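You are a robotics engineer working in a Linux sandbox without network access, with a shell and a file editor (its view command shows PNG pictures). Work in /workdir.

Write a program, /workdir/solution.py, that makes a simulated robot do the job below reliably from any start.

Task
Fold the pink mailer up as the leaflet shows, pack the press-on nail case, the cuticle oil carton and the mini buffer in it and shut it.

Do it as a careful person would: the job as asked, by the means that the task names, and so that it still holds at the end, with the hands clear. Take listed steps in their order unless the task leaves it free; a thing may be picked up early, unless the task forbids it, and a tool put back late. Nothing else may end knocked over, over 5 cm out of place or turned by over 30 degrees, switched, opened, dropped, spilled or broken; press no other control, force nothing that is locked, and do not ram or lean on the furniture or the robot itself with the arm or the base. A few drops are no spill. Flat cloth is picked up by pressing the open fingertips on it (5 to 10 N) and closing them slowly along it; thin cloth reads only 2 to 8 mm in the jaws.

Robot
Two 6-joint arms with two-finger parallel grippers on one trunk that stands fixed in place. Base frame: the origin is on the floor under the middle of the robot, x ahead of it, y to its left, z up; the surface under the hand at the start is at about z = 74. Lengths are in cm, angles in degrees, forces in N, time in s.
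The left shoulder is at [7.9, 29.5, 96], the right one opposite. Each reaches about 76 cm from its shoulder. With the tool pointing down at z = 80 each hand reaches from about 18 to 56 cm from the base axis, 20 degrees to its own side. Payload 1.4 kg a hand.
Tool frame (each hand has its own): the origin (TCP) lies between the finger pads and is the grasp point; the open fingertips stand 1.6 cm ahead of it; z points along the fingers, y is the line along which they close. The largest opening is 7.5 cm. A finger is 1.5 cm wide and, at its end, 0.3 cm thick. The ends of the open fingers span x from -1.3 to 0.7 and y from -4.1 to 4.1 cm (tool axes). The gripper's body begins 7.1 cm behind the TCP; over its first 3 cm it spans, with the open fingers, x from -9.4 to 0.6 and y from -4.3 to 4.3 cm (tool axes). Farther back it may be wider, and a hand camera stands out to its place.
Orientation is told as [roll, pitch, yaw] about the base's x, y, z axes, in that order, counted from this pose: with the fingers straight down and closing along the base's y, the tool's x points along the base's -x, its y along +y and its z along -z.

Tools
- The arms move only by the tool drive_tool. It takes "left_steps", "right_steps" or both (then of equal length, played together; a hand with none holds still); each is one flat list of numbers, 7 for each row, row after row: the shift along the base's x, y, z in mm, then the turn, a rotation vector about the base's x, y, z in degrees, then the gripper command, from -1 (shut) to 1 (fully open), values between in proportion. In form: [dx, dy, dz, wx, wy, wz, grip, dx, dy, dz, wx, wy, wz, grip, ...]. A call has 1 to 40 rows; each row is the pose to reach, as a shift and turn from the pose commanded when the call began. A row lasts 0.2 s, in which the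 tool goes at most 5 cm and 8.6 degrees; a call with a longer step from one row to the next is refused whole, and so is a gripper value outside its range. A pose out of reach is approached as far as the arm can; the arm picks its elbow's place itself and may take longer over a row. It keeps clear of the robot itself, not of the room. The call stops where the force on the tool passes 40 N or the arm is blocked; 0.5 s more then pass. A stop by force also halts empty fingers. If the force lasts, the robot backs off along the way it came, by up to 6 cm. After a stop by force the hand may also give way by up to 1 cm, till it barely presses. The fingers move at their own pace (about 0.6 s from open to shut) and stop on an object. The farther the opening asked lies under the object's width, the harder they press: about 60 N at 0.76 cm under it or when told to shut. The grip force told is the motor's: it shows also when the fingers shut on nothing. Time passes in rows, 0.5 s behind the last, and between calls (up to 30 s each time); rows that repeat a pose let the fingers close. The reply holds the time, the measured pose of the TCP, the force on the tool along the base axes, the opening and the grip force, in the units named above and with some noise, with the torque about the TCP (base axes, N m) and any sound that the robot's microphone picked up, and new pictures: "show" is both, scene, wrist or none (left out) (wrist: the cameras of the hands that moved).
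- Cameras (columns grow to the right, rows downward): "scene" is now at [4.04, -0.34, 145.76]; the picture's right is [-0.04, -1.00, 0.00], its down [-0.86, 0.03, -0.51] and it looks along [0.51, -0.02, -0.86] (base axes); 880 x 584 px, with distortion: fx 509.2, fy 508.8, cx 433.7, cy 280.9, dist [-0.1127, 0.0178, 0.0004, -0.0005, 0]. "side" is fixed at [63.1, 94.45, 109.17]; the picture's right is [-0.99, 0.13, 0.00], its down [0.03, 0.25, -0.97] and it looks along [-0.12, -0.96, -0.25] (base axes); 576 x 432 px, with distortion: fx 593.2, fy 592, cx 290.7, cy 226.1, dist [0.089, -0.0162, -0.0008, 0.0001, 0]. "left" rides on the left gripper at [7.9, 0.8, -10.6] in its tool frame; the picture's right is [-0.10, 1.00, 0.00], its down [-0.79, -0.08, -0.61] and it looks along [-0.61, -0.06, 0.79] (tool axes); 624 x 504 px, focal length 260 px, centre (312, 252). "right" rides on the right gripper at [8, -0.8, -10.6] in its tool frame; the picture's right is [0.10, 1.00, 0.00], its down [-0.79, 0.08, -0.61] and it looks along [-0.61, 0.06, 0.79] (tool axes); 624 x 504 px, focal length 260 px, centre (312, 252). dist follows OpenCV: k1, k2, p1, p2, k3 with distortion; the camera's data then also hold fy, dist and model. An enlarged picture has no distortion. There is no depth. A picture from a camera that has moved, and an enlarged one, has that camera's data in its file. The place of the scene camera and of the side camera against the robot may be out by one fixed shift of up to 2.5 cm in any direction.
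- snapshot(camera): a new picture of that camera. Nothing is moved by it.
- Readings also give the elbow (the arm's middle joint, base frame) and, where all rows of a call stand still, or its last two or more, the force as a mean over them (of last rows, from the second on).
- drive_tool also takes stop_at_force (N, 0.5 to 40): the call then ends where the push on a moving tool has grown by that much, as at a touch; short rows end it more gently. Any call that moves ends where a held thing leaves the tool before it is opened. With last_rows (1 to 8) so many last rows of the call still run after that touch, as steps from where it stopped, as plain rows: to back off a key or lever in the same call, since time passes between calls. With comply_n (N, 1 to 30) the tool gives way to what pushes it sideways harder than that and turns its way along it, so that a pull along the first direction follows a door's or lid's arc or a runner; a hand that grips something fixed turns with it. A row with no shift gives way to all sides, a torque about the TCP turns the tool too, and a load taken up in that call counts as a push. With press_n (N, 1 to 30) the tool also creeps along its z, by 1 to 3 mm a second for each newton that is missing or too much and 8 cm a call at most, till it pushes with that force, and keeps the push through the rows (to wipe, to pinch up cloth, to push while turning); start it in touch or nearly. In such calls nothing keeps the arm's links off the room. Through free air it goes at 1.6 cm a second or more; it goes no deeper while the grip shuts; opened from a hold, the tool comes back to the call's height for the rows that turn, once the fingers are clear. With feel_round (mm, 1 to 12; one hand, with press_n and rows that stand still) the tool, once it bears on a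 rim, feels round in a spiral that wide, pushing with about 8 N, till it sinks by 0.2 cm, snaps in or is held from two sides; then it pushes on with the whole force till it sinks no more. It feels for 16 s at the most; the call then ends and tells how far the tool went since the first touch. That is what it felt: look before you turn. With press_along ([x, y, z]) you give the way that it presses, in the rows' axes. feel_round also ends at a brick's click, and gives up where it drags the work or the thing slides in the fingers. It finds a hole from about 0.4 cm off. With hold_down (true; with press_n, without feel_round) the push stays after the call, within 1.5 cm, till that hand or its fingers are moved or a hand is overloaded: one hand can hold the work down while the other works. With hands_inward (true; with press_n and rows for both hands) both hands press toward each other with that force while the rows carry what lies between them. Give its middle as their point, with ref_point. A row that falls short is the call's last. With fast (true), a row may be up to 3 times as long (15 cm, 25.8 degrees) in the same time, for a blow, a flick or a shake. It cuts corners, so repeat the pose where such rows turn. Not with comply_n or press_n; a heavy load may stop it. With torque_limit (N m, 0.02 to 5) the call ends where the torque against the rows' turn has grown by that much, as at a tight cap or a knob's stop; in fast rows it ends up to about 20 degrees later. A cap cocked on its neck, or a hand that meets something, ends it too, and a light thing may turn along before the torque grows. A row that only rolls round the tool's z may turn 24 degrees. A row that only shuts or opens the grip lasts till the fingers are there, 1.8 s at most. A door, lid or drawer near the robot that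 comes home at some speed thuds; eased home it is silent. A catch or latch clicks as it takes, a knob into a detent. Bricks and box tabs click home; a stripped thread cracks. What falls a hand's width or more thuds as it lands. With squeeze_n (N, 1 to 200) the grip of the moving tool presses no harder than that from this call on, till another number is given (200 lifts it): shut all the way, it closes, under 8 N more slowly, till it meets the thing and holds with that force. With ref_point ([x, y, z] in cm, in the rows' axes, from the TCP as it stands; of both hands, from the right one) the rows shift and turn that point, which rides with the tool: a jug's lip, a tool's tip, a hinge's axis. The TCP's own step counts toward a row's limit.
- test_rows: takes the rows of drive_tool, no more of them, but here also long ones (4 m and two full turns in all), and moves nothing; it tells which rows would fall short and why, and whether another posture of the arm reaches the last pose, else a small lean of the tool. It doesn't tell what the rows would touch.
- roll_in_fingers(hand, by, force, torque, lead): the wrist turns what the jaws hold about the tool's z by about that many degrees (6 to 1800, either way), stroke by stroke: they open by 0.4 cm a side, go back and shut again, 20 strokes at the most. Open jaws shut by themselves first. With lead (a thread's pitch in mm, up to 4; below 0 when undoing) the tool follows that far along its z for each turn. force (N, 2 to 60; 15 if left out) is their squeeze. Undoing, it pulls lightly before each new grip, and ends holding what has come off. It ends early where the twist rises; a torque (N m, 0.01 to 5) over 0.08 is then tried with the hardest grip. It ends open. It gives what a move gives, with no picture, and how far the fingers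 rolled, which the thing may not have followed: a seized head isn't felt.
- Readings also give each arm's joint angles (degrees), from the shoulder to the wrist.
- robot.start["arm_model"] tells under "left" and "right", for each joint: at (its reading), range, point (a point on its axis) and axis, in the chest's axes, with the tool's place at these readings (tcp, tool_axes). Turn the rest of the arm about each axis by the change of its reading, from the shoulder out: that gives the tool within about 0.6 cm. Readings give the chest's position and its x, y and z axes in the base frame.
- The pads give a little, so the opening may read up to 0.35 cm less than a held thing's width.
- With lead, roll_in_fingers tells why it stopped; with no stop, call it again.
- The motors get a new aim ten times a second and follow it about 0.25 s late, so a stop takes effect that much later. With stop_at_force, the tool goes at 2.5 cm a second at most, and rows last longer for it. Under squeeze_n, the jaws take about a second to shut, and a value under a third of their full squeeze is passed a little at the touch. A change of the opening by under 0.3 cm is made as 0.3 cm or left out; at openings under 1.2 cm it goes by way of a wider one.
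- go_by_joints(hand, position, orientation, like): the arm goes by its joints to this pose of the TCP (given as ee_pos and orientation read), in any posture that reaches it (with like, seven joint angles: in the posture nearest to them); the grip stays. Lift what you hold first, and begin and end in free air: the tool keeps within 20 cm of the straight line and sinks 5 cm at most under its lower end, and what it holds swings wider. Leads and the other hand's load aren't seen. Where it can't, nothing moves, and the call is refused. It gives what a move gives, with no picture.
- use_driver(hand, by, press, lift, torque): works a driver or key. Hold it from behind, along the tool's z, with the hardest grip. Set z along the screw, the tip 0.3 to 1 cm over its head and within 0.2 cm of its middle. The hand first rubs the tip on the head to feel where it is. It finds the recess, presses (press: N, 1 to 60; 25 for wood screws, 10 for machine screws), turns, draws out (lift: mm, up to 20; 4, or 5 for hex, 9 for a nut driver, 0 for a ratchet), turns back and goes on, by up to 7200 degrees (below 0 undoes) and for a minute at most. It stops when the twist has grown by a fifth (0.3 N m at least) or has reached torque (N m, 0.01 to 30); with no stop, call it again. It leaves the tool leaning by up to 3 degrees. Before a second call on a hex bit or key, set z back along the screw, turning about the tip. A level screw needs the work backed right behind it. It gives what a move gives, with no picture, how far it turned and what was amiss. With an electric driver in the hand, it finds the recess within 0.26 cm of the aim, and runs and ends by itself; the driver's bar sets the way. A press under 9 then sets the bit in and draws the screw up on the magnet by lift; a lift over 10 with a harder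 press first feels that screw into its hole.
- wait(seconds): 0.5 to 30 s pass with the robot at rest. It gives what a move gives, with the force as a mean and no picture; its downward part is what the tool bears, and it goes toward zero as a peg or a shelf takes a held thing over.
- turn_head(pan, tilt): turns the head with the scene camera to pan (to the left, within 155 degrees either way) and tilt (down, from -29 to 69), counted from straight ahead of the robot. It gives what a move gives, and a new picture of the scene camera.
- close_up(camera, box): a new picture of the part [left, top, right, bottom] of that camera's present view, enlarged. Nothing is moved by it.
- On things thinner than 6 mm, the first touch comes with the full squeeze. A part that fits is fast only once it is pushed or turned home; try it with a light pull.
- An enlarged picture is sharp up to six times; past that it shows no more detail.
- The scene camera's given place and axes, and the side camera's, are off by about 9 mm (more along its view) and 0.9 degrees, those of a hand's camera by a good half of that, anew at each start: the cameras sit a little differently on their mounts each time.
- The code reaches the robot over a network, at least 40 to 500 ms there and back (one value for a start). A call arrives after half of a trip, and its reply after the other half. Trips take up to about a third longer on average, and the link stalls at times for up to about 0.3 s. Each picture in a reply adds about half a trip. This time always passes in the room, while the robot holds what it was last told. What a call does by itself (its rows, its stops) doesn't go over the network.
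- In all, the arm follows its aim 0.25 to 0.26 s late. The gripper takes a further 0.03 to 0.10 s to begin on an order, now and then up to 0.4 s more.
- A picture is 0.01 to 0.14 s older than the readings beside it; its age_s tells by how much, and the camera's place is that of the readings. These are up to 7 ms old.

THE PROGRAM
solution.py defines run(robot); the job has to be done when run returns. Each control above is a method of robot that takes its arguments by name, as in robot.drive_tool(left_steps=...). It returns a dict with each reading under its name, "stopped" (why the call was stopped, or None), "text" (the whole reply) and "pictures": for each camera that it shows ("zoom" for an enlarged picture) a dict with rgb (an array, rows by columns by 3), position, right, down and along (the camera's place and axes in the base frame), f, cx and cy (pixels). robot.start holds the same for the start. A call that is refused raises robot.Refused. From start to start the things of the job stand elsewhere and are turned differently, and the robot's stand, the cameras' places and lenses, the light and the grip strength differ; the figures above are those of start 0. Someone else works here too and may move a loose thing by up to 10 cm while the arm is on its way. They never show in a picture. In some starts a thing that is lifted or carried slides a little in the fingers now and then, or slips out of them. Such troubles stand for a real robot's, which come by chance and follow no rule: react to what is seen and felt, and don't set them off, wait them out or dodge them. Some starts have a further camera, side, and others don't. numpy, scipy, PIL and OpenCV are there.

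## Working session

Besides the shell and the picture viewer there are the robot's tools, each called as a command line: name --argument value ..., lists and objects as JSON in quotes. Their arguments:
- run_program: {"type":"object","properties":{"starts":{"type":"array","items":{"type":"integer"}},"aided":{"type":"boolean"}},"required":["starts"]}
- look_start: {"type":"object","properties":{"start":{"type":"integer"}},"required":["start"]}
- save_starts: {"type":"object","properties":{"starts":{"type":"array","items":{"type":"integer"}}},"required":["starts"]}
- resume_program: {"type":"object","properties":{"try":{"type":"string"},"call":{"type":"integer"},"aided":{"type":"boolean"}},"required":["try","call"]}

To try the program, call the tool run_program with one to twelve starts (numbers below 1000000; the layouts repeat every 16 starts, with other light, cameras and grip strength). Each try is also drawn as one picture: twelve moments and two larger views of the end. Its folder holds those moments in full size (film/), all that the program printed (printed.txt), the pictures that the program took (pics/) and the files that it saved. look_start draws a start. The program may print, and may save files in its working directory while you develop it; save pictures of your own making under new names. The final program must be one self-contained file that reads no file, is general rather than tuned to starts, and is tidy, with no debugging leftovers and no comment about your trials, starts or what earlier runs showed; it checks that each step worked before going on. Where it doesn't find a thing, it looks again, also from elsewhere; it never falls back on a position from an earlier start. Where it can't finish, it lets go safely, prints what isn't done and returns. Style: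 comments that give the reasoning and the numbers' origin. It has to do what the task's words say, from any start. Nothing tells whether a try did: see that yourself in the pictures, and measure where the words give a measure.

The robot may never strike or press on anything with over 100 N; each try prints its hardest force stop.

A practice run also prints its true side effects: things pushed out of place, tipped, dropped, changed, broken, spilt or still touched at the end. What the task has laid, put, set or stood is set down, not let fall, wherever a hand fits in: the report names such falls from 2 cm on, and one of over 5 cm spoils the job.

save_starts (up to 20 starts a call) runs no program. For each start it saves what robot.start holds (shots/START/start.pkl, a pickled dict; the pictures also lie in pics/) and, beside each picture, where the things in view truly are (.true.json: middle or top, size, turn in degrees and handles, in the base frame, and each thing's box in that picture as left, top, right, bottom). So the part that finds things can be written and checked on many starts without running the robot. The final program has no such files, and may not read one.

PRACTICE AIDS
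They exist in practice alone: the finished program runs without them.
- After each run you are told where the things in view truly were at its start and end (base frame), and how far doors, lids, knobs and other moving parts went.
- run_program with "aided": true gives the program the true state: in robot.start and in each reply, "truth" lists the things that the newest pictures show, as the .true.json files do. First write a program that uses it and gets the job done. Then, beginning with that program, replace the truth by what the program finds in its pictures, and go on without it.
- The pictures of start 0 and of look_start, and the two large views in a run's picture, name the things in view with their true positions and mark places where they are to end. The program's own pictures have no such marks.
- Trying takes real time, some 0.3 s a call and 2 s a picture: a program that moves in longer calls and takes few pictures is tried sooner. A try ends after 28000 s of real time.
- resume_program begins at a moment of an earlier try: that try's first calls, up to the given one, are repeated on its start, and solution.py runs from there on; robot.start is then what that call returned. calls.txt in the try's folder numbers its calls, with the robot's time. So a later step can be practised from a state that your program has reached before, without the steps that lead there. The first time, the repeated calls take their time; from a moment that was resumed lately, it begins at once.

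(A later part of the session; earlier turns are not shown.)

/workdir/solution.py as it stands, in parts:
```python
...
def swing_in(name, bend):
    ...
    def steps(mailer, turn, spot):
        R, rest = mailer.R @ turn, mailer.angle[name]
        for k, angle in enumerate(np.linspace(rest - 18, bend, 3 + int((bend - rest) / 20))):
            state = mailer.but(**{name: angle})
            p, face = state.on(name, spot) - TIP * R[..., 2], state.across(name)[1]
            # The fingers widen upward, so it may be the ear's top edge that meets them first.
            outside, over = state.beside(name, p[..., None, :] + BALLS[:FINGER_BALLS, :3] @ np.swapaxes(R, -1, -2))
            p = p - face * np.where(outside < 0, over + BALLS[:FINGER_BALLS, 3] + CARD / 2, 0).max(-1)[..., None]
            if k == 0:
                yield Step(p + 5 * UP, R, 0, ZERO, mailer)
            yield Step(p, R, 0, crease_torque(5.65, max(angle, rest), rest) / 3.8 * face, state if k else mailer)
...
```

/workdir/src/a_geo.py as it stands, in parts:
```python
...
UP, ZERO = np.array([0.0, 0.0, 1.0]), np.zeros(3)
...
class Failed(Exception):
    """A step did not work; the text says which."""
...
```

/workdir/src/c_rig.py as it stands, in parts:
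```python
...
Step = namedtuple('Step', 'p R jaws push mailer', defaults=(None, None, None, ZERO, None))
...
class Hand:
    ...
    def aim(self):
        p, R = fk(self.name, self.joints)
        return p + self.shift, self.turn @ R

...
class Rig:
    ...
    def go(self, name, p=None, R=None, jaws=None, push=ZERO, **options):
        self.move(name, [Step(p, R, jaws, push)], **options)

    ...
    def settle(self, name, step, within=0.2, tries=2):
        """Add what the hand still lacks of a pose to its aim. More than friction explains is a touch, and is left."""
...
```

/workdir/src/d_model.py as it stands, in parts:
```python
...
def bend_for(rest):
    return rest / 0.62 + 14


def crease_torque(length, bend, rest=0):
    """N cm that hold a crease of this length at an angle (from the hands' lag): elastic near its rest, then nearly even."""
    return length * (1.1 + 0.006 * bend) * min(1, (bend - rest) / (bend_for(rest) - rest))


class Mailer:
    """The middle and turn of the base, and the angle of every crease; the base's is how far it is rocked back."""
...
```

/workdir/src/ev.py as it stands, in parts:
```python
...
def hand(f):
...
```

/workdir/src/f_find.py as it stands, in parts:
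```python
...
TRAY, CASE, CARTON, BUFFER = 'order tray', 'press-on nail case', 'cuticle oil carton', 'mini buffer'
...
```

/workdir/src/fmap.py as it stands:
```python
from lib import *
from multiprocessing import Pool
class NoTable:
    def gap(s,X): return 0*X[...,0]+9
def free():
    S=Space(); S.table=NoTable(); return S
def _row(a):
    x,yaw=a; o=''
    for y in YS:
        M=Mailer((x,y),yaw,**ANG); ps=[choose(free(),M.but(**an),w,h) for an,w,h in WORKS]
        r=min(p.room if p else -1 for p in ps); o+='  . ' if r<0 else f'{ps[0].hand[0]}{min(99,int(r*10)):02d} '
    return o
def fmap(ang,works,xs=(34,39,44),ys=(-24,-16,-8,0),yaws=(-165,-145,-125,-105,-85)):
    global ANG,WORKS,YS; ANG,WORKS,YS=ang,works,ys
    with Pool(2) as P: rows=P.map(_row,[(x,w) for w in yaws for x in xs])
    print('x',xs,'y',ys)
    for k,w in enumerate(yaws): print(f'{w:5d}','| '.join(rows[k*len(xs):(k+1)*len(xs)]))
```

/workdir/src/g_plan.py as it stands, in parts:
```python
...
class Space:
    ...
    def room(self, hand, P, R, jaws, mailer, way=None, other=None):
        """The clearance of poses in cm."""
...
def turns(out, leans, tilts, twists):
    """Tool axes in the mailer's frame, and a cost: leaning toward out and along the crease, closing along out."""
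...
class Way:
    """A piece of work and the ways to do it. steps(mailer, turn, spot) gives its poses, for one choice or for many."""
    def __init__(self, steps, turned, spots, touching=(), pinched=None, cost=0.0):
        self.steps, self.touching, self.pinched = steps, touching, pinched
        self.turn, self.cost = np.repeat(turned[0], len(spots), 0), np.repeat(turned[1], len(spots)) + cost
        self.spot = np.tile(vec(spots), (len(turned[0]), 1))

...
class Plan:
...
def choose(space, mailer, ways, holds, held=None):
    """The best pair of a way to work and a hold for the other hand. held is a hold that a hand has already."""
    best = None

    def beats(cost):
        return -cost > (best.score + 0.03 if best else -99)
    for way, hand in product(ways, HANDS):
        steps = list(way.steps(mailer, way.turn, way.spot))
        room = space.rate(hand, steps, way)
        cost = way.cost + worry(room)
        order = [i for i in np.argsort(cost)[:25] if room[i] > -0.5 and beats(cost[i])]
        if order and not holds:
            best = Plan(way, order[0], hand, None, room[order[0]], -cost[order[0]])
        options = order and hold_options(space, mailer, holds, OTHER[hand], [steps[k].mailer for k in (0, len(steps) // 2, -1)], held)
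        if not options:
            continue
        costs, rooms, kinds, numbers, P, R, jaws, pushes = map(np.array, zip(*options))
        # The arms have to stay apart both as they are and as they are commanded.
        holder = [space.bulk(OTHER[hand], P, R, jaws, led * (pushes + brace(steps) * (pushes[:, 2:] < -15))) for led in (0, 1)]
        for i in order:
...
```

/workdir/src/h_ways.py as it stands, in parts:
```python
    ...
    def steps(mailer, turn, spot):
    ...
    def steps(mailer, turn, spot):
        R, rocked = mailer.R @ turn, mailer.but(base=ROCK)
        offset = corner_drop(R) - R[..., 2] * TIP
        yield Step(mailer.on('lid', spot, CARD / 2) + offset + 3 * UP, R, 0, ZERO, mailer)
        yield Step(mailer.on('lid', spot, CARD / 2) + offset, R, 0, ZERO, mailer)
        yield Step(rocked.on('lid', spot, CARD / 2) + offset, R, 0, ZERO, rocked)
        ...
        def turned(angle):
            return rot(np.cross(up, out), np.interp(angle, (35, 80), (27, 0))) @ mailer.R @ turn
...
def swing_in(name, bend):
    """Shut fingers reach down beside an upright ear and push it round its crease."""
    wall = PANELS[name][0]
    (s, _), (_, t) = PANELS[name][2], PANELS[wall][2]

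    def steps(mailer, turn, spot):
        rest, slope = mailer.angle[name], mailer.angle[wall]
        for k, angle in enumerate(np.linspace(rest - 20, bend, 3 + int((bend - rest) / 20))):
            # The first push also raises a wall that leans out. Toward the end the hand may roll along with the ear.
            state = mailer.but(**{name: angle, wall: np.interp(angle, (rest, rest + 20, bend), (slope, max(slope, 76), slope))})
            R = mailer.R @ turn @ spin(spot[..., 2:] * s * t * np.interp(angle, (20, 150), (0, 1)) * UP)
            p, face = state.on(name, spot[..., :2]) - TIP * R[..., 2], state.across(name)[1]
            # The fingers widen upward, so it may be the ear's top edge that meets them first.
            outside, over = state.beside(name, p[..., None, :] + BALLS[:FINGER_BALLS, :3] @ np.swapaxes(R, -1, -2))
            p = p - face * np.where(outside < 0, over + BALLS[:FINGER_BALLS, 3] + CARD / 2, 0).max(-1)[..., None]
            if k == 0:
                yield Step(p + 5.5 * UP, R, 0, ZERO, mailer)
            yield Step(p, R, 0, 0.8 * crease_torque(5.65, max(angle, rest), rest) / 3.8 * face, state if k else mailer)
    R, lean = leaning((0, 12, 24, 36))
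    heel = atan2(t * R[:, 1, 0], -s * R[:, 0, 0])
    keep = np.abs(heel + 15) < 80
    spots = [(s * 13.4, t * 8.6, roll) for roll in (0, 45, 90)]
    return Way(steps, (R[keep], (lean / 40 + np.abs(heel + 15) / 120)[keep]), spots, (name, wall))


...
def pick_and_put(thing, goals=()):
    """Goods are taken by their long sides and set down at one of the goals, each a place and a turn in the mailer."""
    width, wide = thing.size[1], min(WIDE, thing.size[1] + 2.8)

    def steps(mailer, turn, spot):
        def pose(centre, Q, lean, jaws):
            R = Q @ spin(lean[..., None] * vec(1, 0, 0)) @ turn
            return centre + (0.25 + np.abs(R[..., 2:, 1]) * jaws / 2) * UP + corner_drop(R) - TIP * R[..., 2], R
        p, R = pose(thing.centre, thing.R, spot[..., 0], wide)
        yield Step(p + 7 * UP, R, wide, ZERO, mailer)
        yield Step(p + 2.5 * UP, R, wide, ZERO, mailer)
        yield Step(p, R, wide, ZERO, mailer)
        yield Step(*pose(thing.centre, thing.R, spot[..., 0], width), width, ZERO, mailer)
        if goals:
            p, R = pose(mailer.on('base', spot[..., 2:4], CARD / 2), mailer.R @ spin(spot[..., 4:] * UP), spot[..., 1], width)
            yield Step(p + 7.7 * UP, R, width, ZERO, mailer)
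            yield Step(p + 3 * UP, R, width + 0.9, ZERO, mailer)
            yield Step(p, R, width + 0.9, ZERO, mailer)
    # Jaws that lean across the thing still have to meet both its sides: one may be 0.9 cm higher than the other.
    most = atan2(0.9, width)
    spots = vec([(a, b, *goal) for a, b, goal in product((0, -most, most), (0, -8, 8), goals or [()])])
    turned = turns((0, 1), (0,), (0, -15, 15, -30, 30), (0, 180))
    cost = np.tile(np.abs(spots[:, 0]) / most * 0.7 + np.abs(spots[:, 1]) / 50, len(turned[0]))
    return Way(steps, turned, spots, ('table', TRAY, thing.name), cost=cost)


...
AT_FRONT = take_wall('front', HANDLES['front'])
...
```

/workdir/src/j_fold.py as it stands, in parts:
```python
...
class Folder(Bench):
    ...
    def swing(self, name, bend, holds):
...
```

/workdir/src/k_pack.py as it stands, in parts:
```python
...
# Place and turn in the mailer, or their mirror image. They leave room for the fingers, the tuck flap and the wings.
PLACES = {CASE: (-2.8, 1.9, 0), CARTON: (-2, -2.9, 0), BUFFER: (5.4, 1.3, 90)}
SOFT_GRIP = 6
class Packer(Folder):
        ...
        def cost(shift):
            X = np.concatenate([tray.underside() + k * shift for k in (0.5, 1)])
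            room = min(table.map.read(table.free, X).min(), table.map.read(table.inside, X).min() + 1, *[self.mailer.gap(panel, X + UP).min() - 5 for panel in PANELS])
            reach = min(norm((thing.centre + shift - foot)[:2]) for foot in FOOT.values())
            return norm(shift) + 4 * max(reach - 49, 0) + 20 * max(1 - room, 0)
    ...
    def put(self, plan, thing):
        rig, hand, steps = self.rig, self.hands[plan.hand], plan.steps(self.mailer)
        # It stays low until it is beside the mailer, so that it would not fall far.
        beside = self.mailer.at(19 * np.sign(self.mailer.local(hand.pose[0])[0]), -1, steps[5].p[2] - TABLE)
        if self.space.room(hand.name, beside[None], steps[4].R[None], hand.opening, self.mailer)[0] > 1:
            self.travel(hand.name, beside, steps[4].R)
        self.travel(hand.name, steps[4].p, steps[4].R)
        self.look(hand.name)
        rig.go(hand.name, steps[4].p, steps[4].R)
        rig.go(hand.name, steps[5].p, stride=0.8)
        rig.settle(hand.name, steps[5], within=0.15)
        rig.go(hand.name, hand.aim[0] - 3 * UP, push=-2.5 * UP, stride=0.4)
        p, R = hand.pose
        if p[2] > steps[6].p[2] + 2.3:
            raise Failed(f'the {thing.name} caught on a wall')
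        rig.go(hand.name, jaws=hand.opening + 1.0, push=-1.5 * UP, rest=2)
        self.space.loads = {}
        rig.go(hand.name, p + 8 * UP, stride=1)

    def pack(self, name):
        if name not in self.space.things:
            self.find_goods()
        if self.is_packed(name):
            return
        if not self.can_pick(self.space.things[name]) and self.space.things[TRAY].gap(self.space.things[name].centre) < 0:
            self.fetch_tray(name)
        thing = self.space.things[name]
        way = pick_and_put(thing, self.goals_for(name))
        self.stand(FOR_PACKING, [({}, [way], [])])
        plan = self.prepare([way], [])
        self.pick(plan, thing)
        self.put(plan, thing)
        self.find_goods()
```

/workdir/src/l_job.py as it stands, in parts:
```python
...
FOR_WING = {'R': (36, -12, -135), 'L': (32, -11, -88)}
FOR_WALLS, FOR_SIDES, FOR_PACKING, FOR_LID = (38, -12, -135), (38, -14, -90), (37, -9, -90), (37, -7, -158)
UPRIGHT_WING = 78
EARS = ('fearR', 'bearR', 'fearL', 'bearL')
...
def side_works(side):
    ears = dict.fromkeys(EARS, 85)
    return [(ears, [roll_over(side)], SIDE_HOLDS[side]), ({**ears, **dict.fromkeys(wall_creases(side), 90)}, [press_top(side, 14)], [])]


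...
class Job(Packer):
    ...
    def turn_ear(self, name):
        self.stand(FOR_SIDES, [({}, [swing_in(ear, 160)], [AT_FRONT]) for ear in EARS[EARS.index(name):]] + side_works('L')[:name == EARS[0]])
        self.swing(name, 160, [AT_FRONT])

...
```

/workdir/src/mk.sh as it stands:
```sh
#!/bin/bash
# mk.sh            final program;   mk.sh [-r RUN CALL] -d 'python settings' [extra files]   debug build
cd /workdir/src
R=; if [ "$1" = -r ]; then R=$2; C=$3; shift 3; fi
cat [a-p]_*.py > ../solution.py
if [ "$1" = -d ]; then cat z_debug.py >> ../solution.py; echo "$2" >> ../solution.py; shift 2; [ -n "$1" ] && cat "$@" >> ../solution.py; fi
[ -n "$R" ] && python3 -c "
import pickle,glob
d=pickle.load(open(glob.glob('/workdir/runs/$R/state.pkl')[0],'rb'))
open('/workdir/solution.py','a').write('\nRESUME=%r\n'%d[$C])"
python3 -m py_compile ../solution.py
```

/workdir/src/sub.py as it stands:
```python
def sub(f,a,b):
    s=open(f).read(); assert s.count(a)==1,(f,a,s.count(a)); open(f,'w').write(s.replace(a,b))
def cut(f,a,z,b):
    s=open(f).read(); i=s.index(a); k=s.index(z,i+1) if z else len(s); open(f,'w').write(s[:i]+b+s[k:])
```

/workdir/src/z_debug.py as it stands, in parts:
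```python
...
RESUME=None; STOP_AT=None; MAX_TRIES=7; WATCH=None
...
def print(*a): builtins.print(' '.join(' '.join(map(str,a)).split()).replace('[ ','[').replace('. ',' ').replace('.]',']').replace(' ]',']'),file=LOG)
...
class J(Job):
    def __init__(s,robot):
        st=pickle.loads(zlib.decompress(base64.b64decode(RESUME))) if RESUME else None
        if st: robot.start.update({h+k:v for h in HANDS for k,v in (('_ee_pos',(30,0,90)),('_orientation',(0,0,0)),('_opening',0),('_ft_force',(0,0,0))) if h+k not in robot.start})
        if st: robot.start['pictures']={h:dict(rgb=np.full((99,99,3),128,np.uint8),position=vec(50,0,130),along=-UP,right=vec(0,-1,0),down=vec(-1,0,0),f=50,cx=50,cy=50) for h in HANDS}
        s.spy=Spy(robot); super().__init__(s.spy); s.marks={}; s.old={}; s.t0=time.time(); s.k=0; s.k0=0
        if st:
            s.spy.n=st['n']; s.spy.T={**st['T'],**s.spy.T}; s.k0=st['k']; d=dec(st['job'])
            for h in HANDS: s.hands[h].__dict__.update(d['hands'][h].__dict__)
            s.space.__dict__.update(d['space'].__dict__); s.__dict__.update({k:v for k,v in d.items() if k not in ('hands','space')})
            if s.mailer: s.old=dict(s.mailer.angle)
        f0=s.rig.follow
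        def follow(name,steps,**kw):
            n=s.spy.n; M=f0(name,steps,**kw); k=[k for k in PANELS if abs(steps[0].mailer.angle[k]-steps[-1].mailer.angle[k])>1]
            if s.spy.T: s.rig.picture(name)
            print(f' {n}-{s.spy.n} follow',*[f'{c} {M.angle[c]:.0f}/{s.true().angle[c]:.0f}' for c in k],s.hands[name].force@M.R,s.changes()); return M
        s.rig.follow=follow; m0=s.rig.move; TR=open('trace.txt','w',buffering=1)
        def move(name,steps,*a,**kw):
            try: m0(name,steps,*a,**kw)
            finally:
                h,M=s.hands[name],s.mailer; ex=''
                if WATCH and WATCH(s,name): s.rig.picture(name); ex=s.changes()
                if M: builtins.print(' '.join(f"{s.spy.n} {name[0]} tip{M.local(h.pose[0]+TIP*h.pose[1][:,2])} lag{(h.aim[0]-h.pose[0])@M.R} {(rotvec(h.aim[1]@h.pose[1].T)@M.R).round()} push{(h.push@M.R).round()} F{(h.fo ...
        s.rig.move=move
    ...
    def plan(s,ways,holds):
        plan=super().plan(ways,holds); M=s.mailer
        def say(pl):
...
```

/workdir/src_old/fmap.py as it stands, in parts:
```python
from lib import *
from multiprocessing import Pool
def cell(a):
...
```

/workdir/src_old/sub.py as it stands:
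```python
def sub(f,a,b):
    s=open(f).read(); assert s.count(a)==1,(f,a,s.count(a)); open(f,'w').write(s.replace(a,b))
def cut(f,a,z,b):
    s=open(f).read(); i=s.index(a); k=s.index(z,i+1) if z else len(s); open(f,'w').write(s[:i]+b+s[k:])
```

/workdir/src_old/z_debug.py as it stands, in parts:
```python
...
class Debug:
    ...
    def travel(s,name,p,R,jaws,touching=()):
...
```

```bash
cd /workdir/src; python3 - <<'E'
from sub import *
sub('h_ways.py',"(s * 13.4, t * 8.6, roll)","(s * 13.5, t * 8.8, roll)")
sub('h_ways.py',"np.linspace(rest - 20, bend","np.linspace(rest - 18, bend")
sub('g_plan.py',"""        order = [i for i in np.argsort(cost)[:25] if room[i] > -0.5 and beats(cost[i])]
""","""        order = [i for i in np.argsort(cost) if room[i] > -0.5 and beats(cost[i])]
        # The cheapest choices are much alike, and may all be in the holder's way.
        order = order[:15] + order[15:215:1 + len(order[15:215]) // 45]
""")
sub('l_job.py',"swing_in(ear, 160)","swing_in(ear, 152)"); sub('l_job.py',"self.swing(name, 160,","self.swing(name, 152,")
E
python3 - <<'E'
from fmap import *
A=dict(front=80,back=57,lid=-62,wingR=92,wingL=92,fearR=-25,fearL=-25)
M=Mailer((38,-14),-90,**A)
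def say(pl):
    S=pl.steps(M); return f'{pl.hand[0]} {pl.way.spot[pl.i]} z{(M.R.T@S[-1].R)[:,2].round(1)} x{(M.R.T@S[0].R)[:,0].round(1)}{(M.R.T@S[-1].R)[:,0].round(1)}'
for e in EARS:
    t=time.time(); p=choose(free(),M,[swing_in(e,152)],[AT_FRONT]); print(e,p and (p.room.round(1),say(p),say(p.hold)),round(time.time()-t,1))
for e in EARS: fmap(A,[({}, [swing_in(e,152)],[AT_FRONT])],(35,38,41),(-20,-14,-8),(-100,-90,-80))
E
```

```text
fearR None 0.1
bearR (np.float64(2.5), 'r [13.5  8.8  0. ] z[-0.1 -0.1 -1. ] x[-1.   0.   0.1][-1.   0.   0.1]', 'l [-4.  -8.6] z[ 0.5  0.  -0.9] x[-0.9  0.  -0.5][-0.9  0.  -0.5]') 0.3
fearL None 0.2
bearL (np.float64(2.0), 'l [-13.5   8.8   0. ] z[ 0.4 -0.  -0.9] x[ 0.8 -0.5  0.4][ 0.8 -0.5  0.4]', 'r [ 4.  -8.6] z[-0.5  0.  -0.9] x[ 0.9  0.  -0.5][ 0.9  0.  -0.5]') 0.3
x (35, 38, 41) y (-20, -14, -8)
 -100   .   .   . |   .   .   . |   .   .   . 
  -90   .   .   . |   .   .   . |   .   .   . 
  -80   .   .   . |   .   .   . |   .   .   . 
x (35, 38, 41) y (-20, -14, -8)
 -100 r25 r25 r20 | r25 r25 r20 | r25 r25 r20 
  -90 r25 r25 r24 | r25 r25 r25 | r21 r23 r25 
  -80 r25 r25 r22 | r20 r21 r21 | r13 r22 r22 
x (35, 38, 41) y (-20, -14, -8)
 -100   .   .   . |   .   .   . |   .   .   . 
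  -90   .   .   . |   .   .   . |   .   .   . 
  -80   .   .   . |   .   .   . |   .   .   . 
x (35, 38, 41) y (-20, -14, -8)
 -100 l10 l20 l20 | l03 l10 l20 |   . l02 l14 
  -90 l20 l19 l20 | l20 l20 l20 | l10 l20 l20 
  -80 l16 l11 l19 | l16 l16 l19 | l16 l18 l19 
```

```bash
cd /workdir/src; python3 - <<'E'
from sub import *
sub('d_model.py',"(bend - rest) / (bend_for(rest) - rest))","(bend - rest) / (bend_for(abs(rest)) - abs(rest)))")
E
python3 - <<'E'
from fmap import *
A=dict(front=80,back=57,lid=-62,wingR=92,wingL=92,fearR=-25,fearL=-25)
M=Mailer((38,-14),-90,**A)
def say(pl):
    S=pl.steps(M); return f'{pl.hand[0]} {pl.way.spot[pl.i]} z{(M.R.T@S[-1].R)[:,2].round(1)} x{(M.R.T@S[0].R)[:,0].round(1)}{(M.R.T@S[-1].R)[:,0].round(1)}'
for e in EARS[::2]:
    t=time.time(); p=choose(free(),M,[swing_in(e,152)],[AT_FRONT]); print(e,p and (p.room.round(1),say(p),say(p.hold)),round(time.time()-t,1))
fmap(A,[({}, [swing_in(e,152)],[AT_FRONT]) for e in EARS],(35,38,41),(-20,-14,-8),(-100,-90,-80))
fmap(A,side_works('L'),(35,38,41),(-20,-14,-8),(-100,-90,-80))
E
```

```text
fearR (np.float64(1.2), 'r [13.5 -8.8 90. ] z[-0.3 -0.3 -0.9] x[-0.9  0.5  0.1][-0.4 -0.8  0.4]', 'l [-4.  -8.6] z[ 0.5  0.  -0.9] x[-0.9  0.  -0.5][-0.9  0.  -0.5]') 0.5
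fearL (np.float64(1.1), 'l [-13.5  -8.8  45. ] z[ 0.2 -0.  -1. ] x[ 0.8 -0.5  0.2][ 0.3 -1.   0.1]', 'r [ 4.  -8.6] z[-0.7  0.  -0.7] x[ 0.7  0.  -0.7][ 0.7  0.  -0.7]') 0.6
x (35, 38, 41) y (-20, -14, -8)
 -100 r10 r10 r10 | r03 r10 r17 |   . r02 r14 
  -90   . r02 r10 |   . r10 r10 | r04 r10 r17 
  -80   .   . r07 |   . r05 r08 | r01 r07 r08 
x (35, 38, 41) y (-20, -14, -8)
 -100   .   .   . | l07 l07 l07 | l17 l17 l17 
  -90   .   .   . | l15 l15 l15 | l17 l17 l17 
  -80   .   .   . | l17 l17 l17 | l17 l17 l17 
```

```bash
cd /workdir/src; python3 - <<'E'
from sub import *
sub('h_ways.py',"""    spots = [(s * 13.5, t * 8.8, roll) for roll in (0, 45, 90)]
    return Way(steps, (R[keep], (lean / 40 + np.abs(heel + 15) / 120)[keep]), spots, (name, wall))
""","""    spots = [(s * 13.5, t * 8.8, roll) for roll in (0, 45, 90)]
    return Way(steps, (R[keep], (lean / 40 + np.abs(heel + 15) / 120)[keep]), spots, (name, wall), cost=(0, 0.15, 0.4))
""")
sub('g_plan.py',"np.repeat(turned[1], len(spots)) + cost","np.add.outer(turned[1], cost + np.zeros(len(spots))).ravel()")
sub('h_ways.py',"""    turned = turns((0, 1), (0,), (0, -15, 15, -30, 30), (0, 180))
    cost = np.tile(np.abs(spots[:, 0]) / most * 0.7 + np.abs(spots[:, 1]) / 50, len(turned[0]))
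    return Way(steps, turned, spots, ('table', TRAY, thing.name), cost=cost)
""","""    cost = np.abs(spots[:, 0]) / most * 0.7 + np.abs(spots[:, 1]) / 50
    return Way(steps, turns((0, 1), (0,), (0, -15, 15, -30, 30), (0, 180)), spots, ('table', TRAY, thing.name), cost=cost)
""")
sub('l_job.py',"(38, -14, -90)","(40, -11, -92)")
sub('k_pack.py',"(5.4, 1.3, 90)","(5.4, 0.8, 90)")
cut('k_pack.py',"        rig.go(hand.name, steps[4].p, steps[4].R)\n","    def pack(",'''        rig.go(hand.name, steps[4].p, steps[4].R)
        self.set_down(hand.name, steps[6])

    def set_down(self, name, step):
        """Lower what a hand holds until it bears on what is under it, and only then let go."""
        rig, hand, over = self.rig, self.hands[name], Step(step.p + 3 * UP, step.R)
        rig.move(name, [over], stride=0.8)
        rig.settle(name, over, within=0.15)
        rig.go(name, hand.aim[0] - 3 * UP, push=-2.5 * UP, stride=0.4)
        p, R = hand.pose
        if p[2] > step.p[2] + 2.3:
            raise Failed('what the hand holds has caught on something')
        rig.go(name, jaws=hand.opening + 1.0, push=-1.5 * UP, rest=2)
        self.space.loads = {}
        rig.go(name, p + 8 * UP, stride=1)

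''')
sub('k_pack.py',"""        self.put(plan, thing)
""","""        try:
            self.put(plan, thing)
        except Failed:
            if self.space.loads and self.hands[plan.hand].opening > 1:
                step = plan.steps(self.mailer)[3]
                self.travel(plan.hand, step.p + 3 * UP, step.R)
                self.set_down(plan.hand, step)
            raise
""")
sub('z_debug.py',"if RESUME else None","if RESUME and robot.start.get('t',1)>0 else None")
E
./mk.sh -r 109_start2 504 -d 'MAX_TRIES=4'
```

```text
(no output)
```

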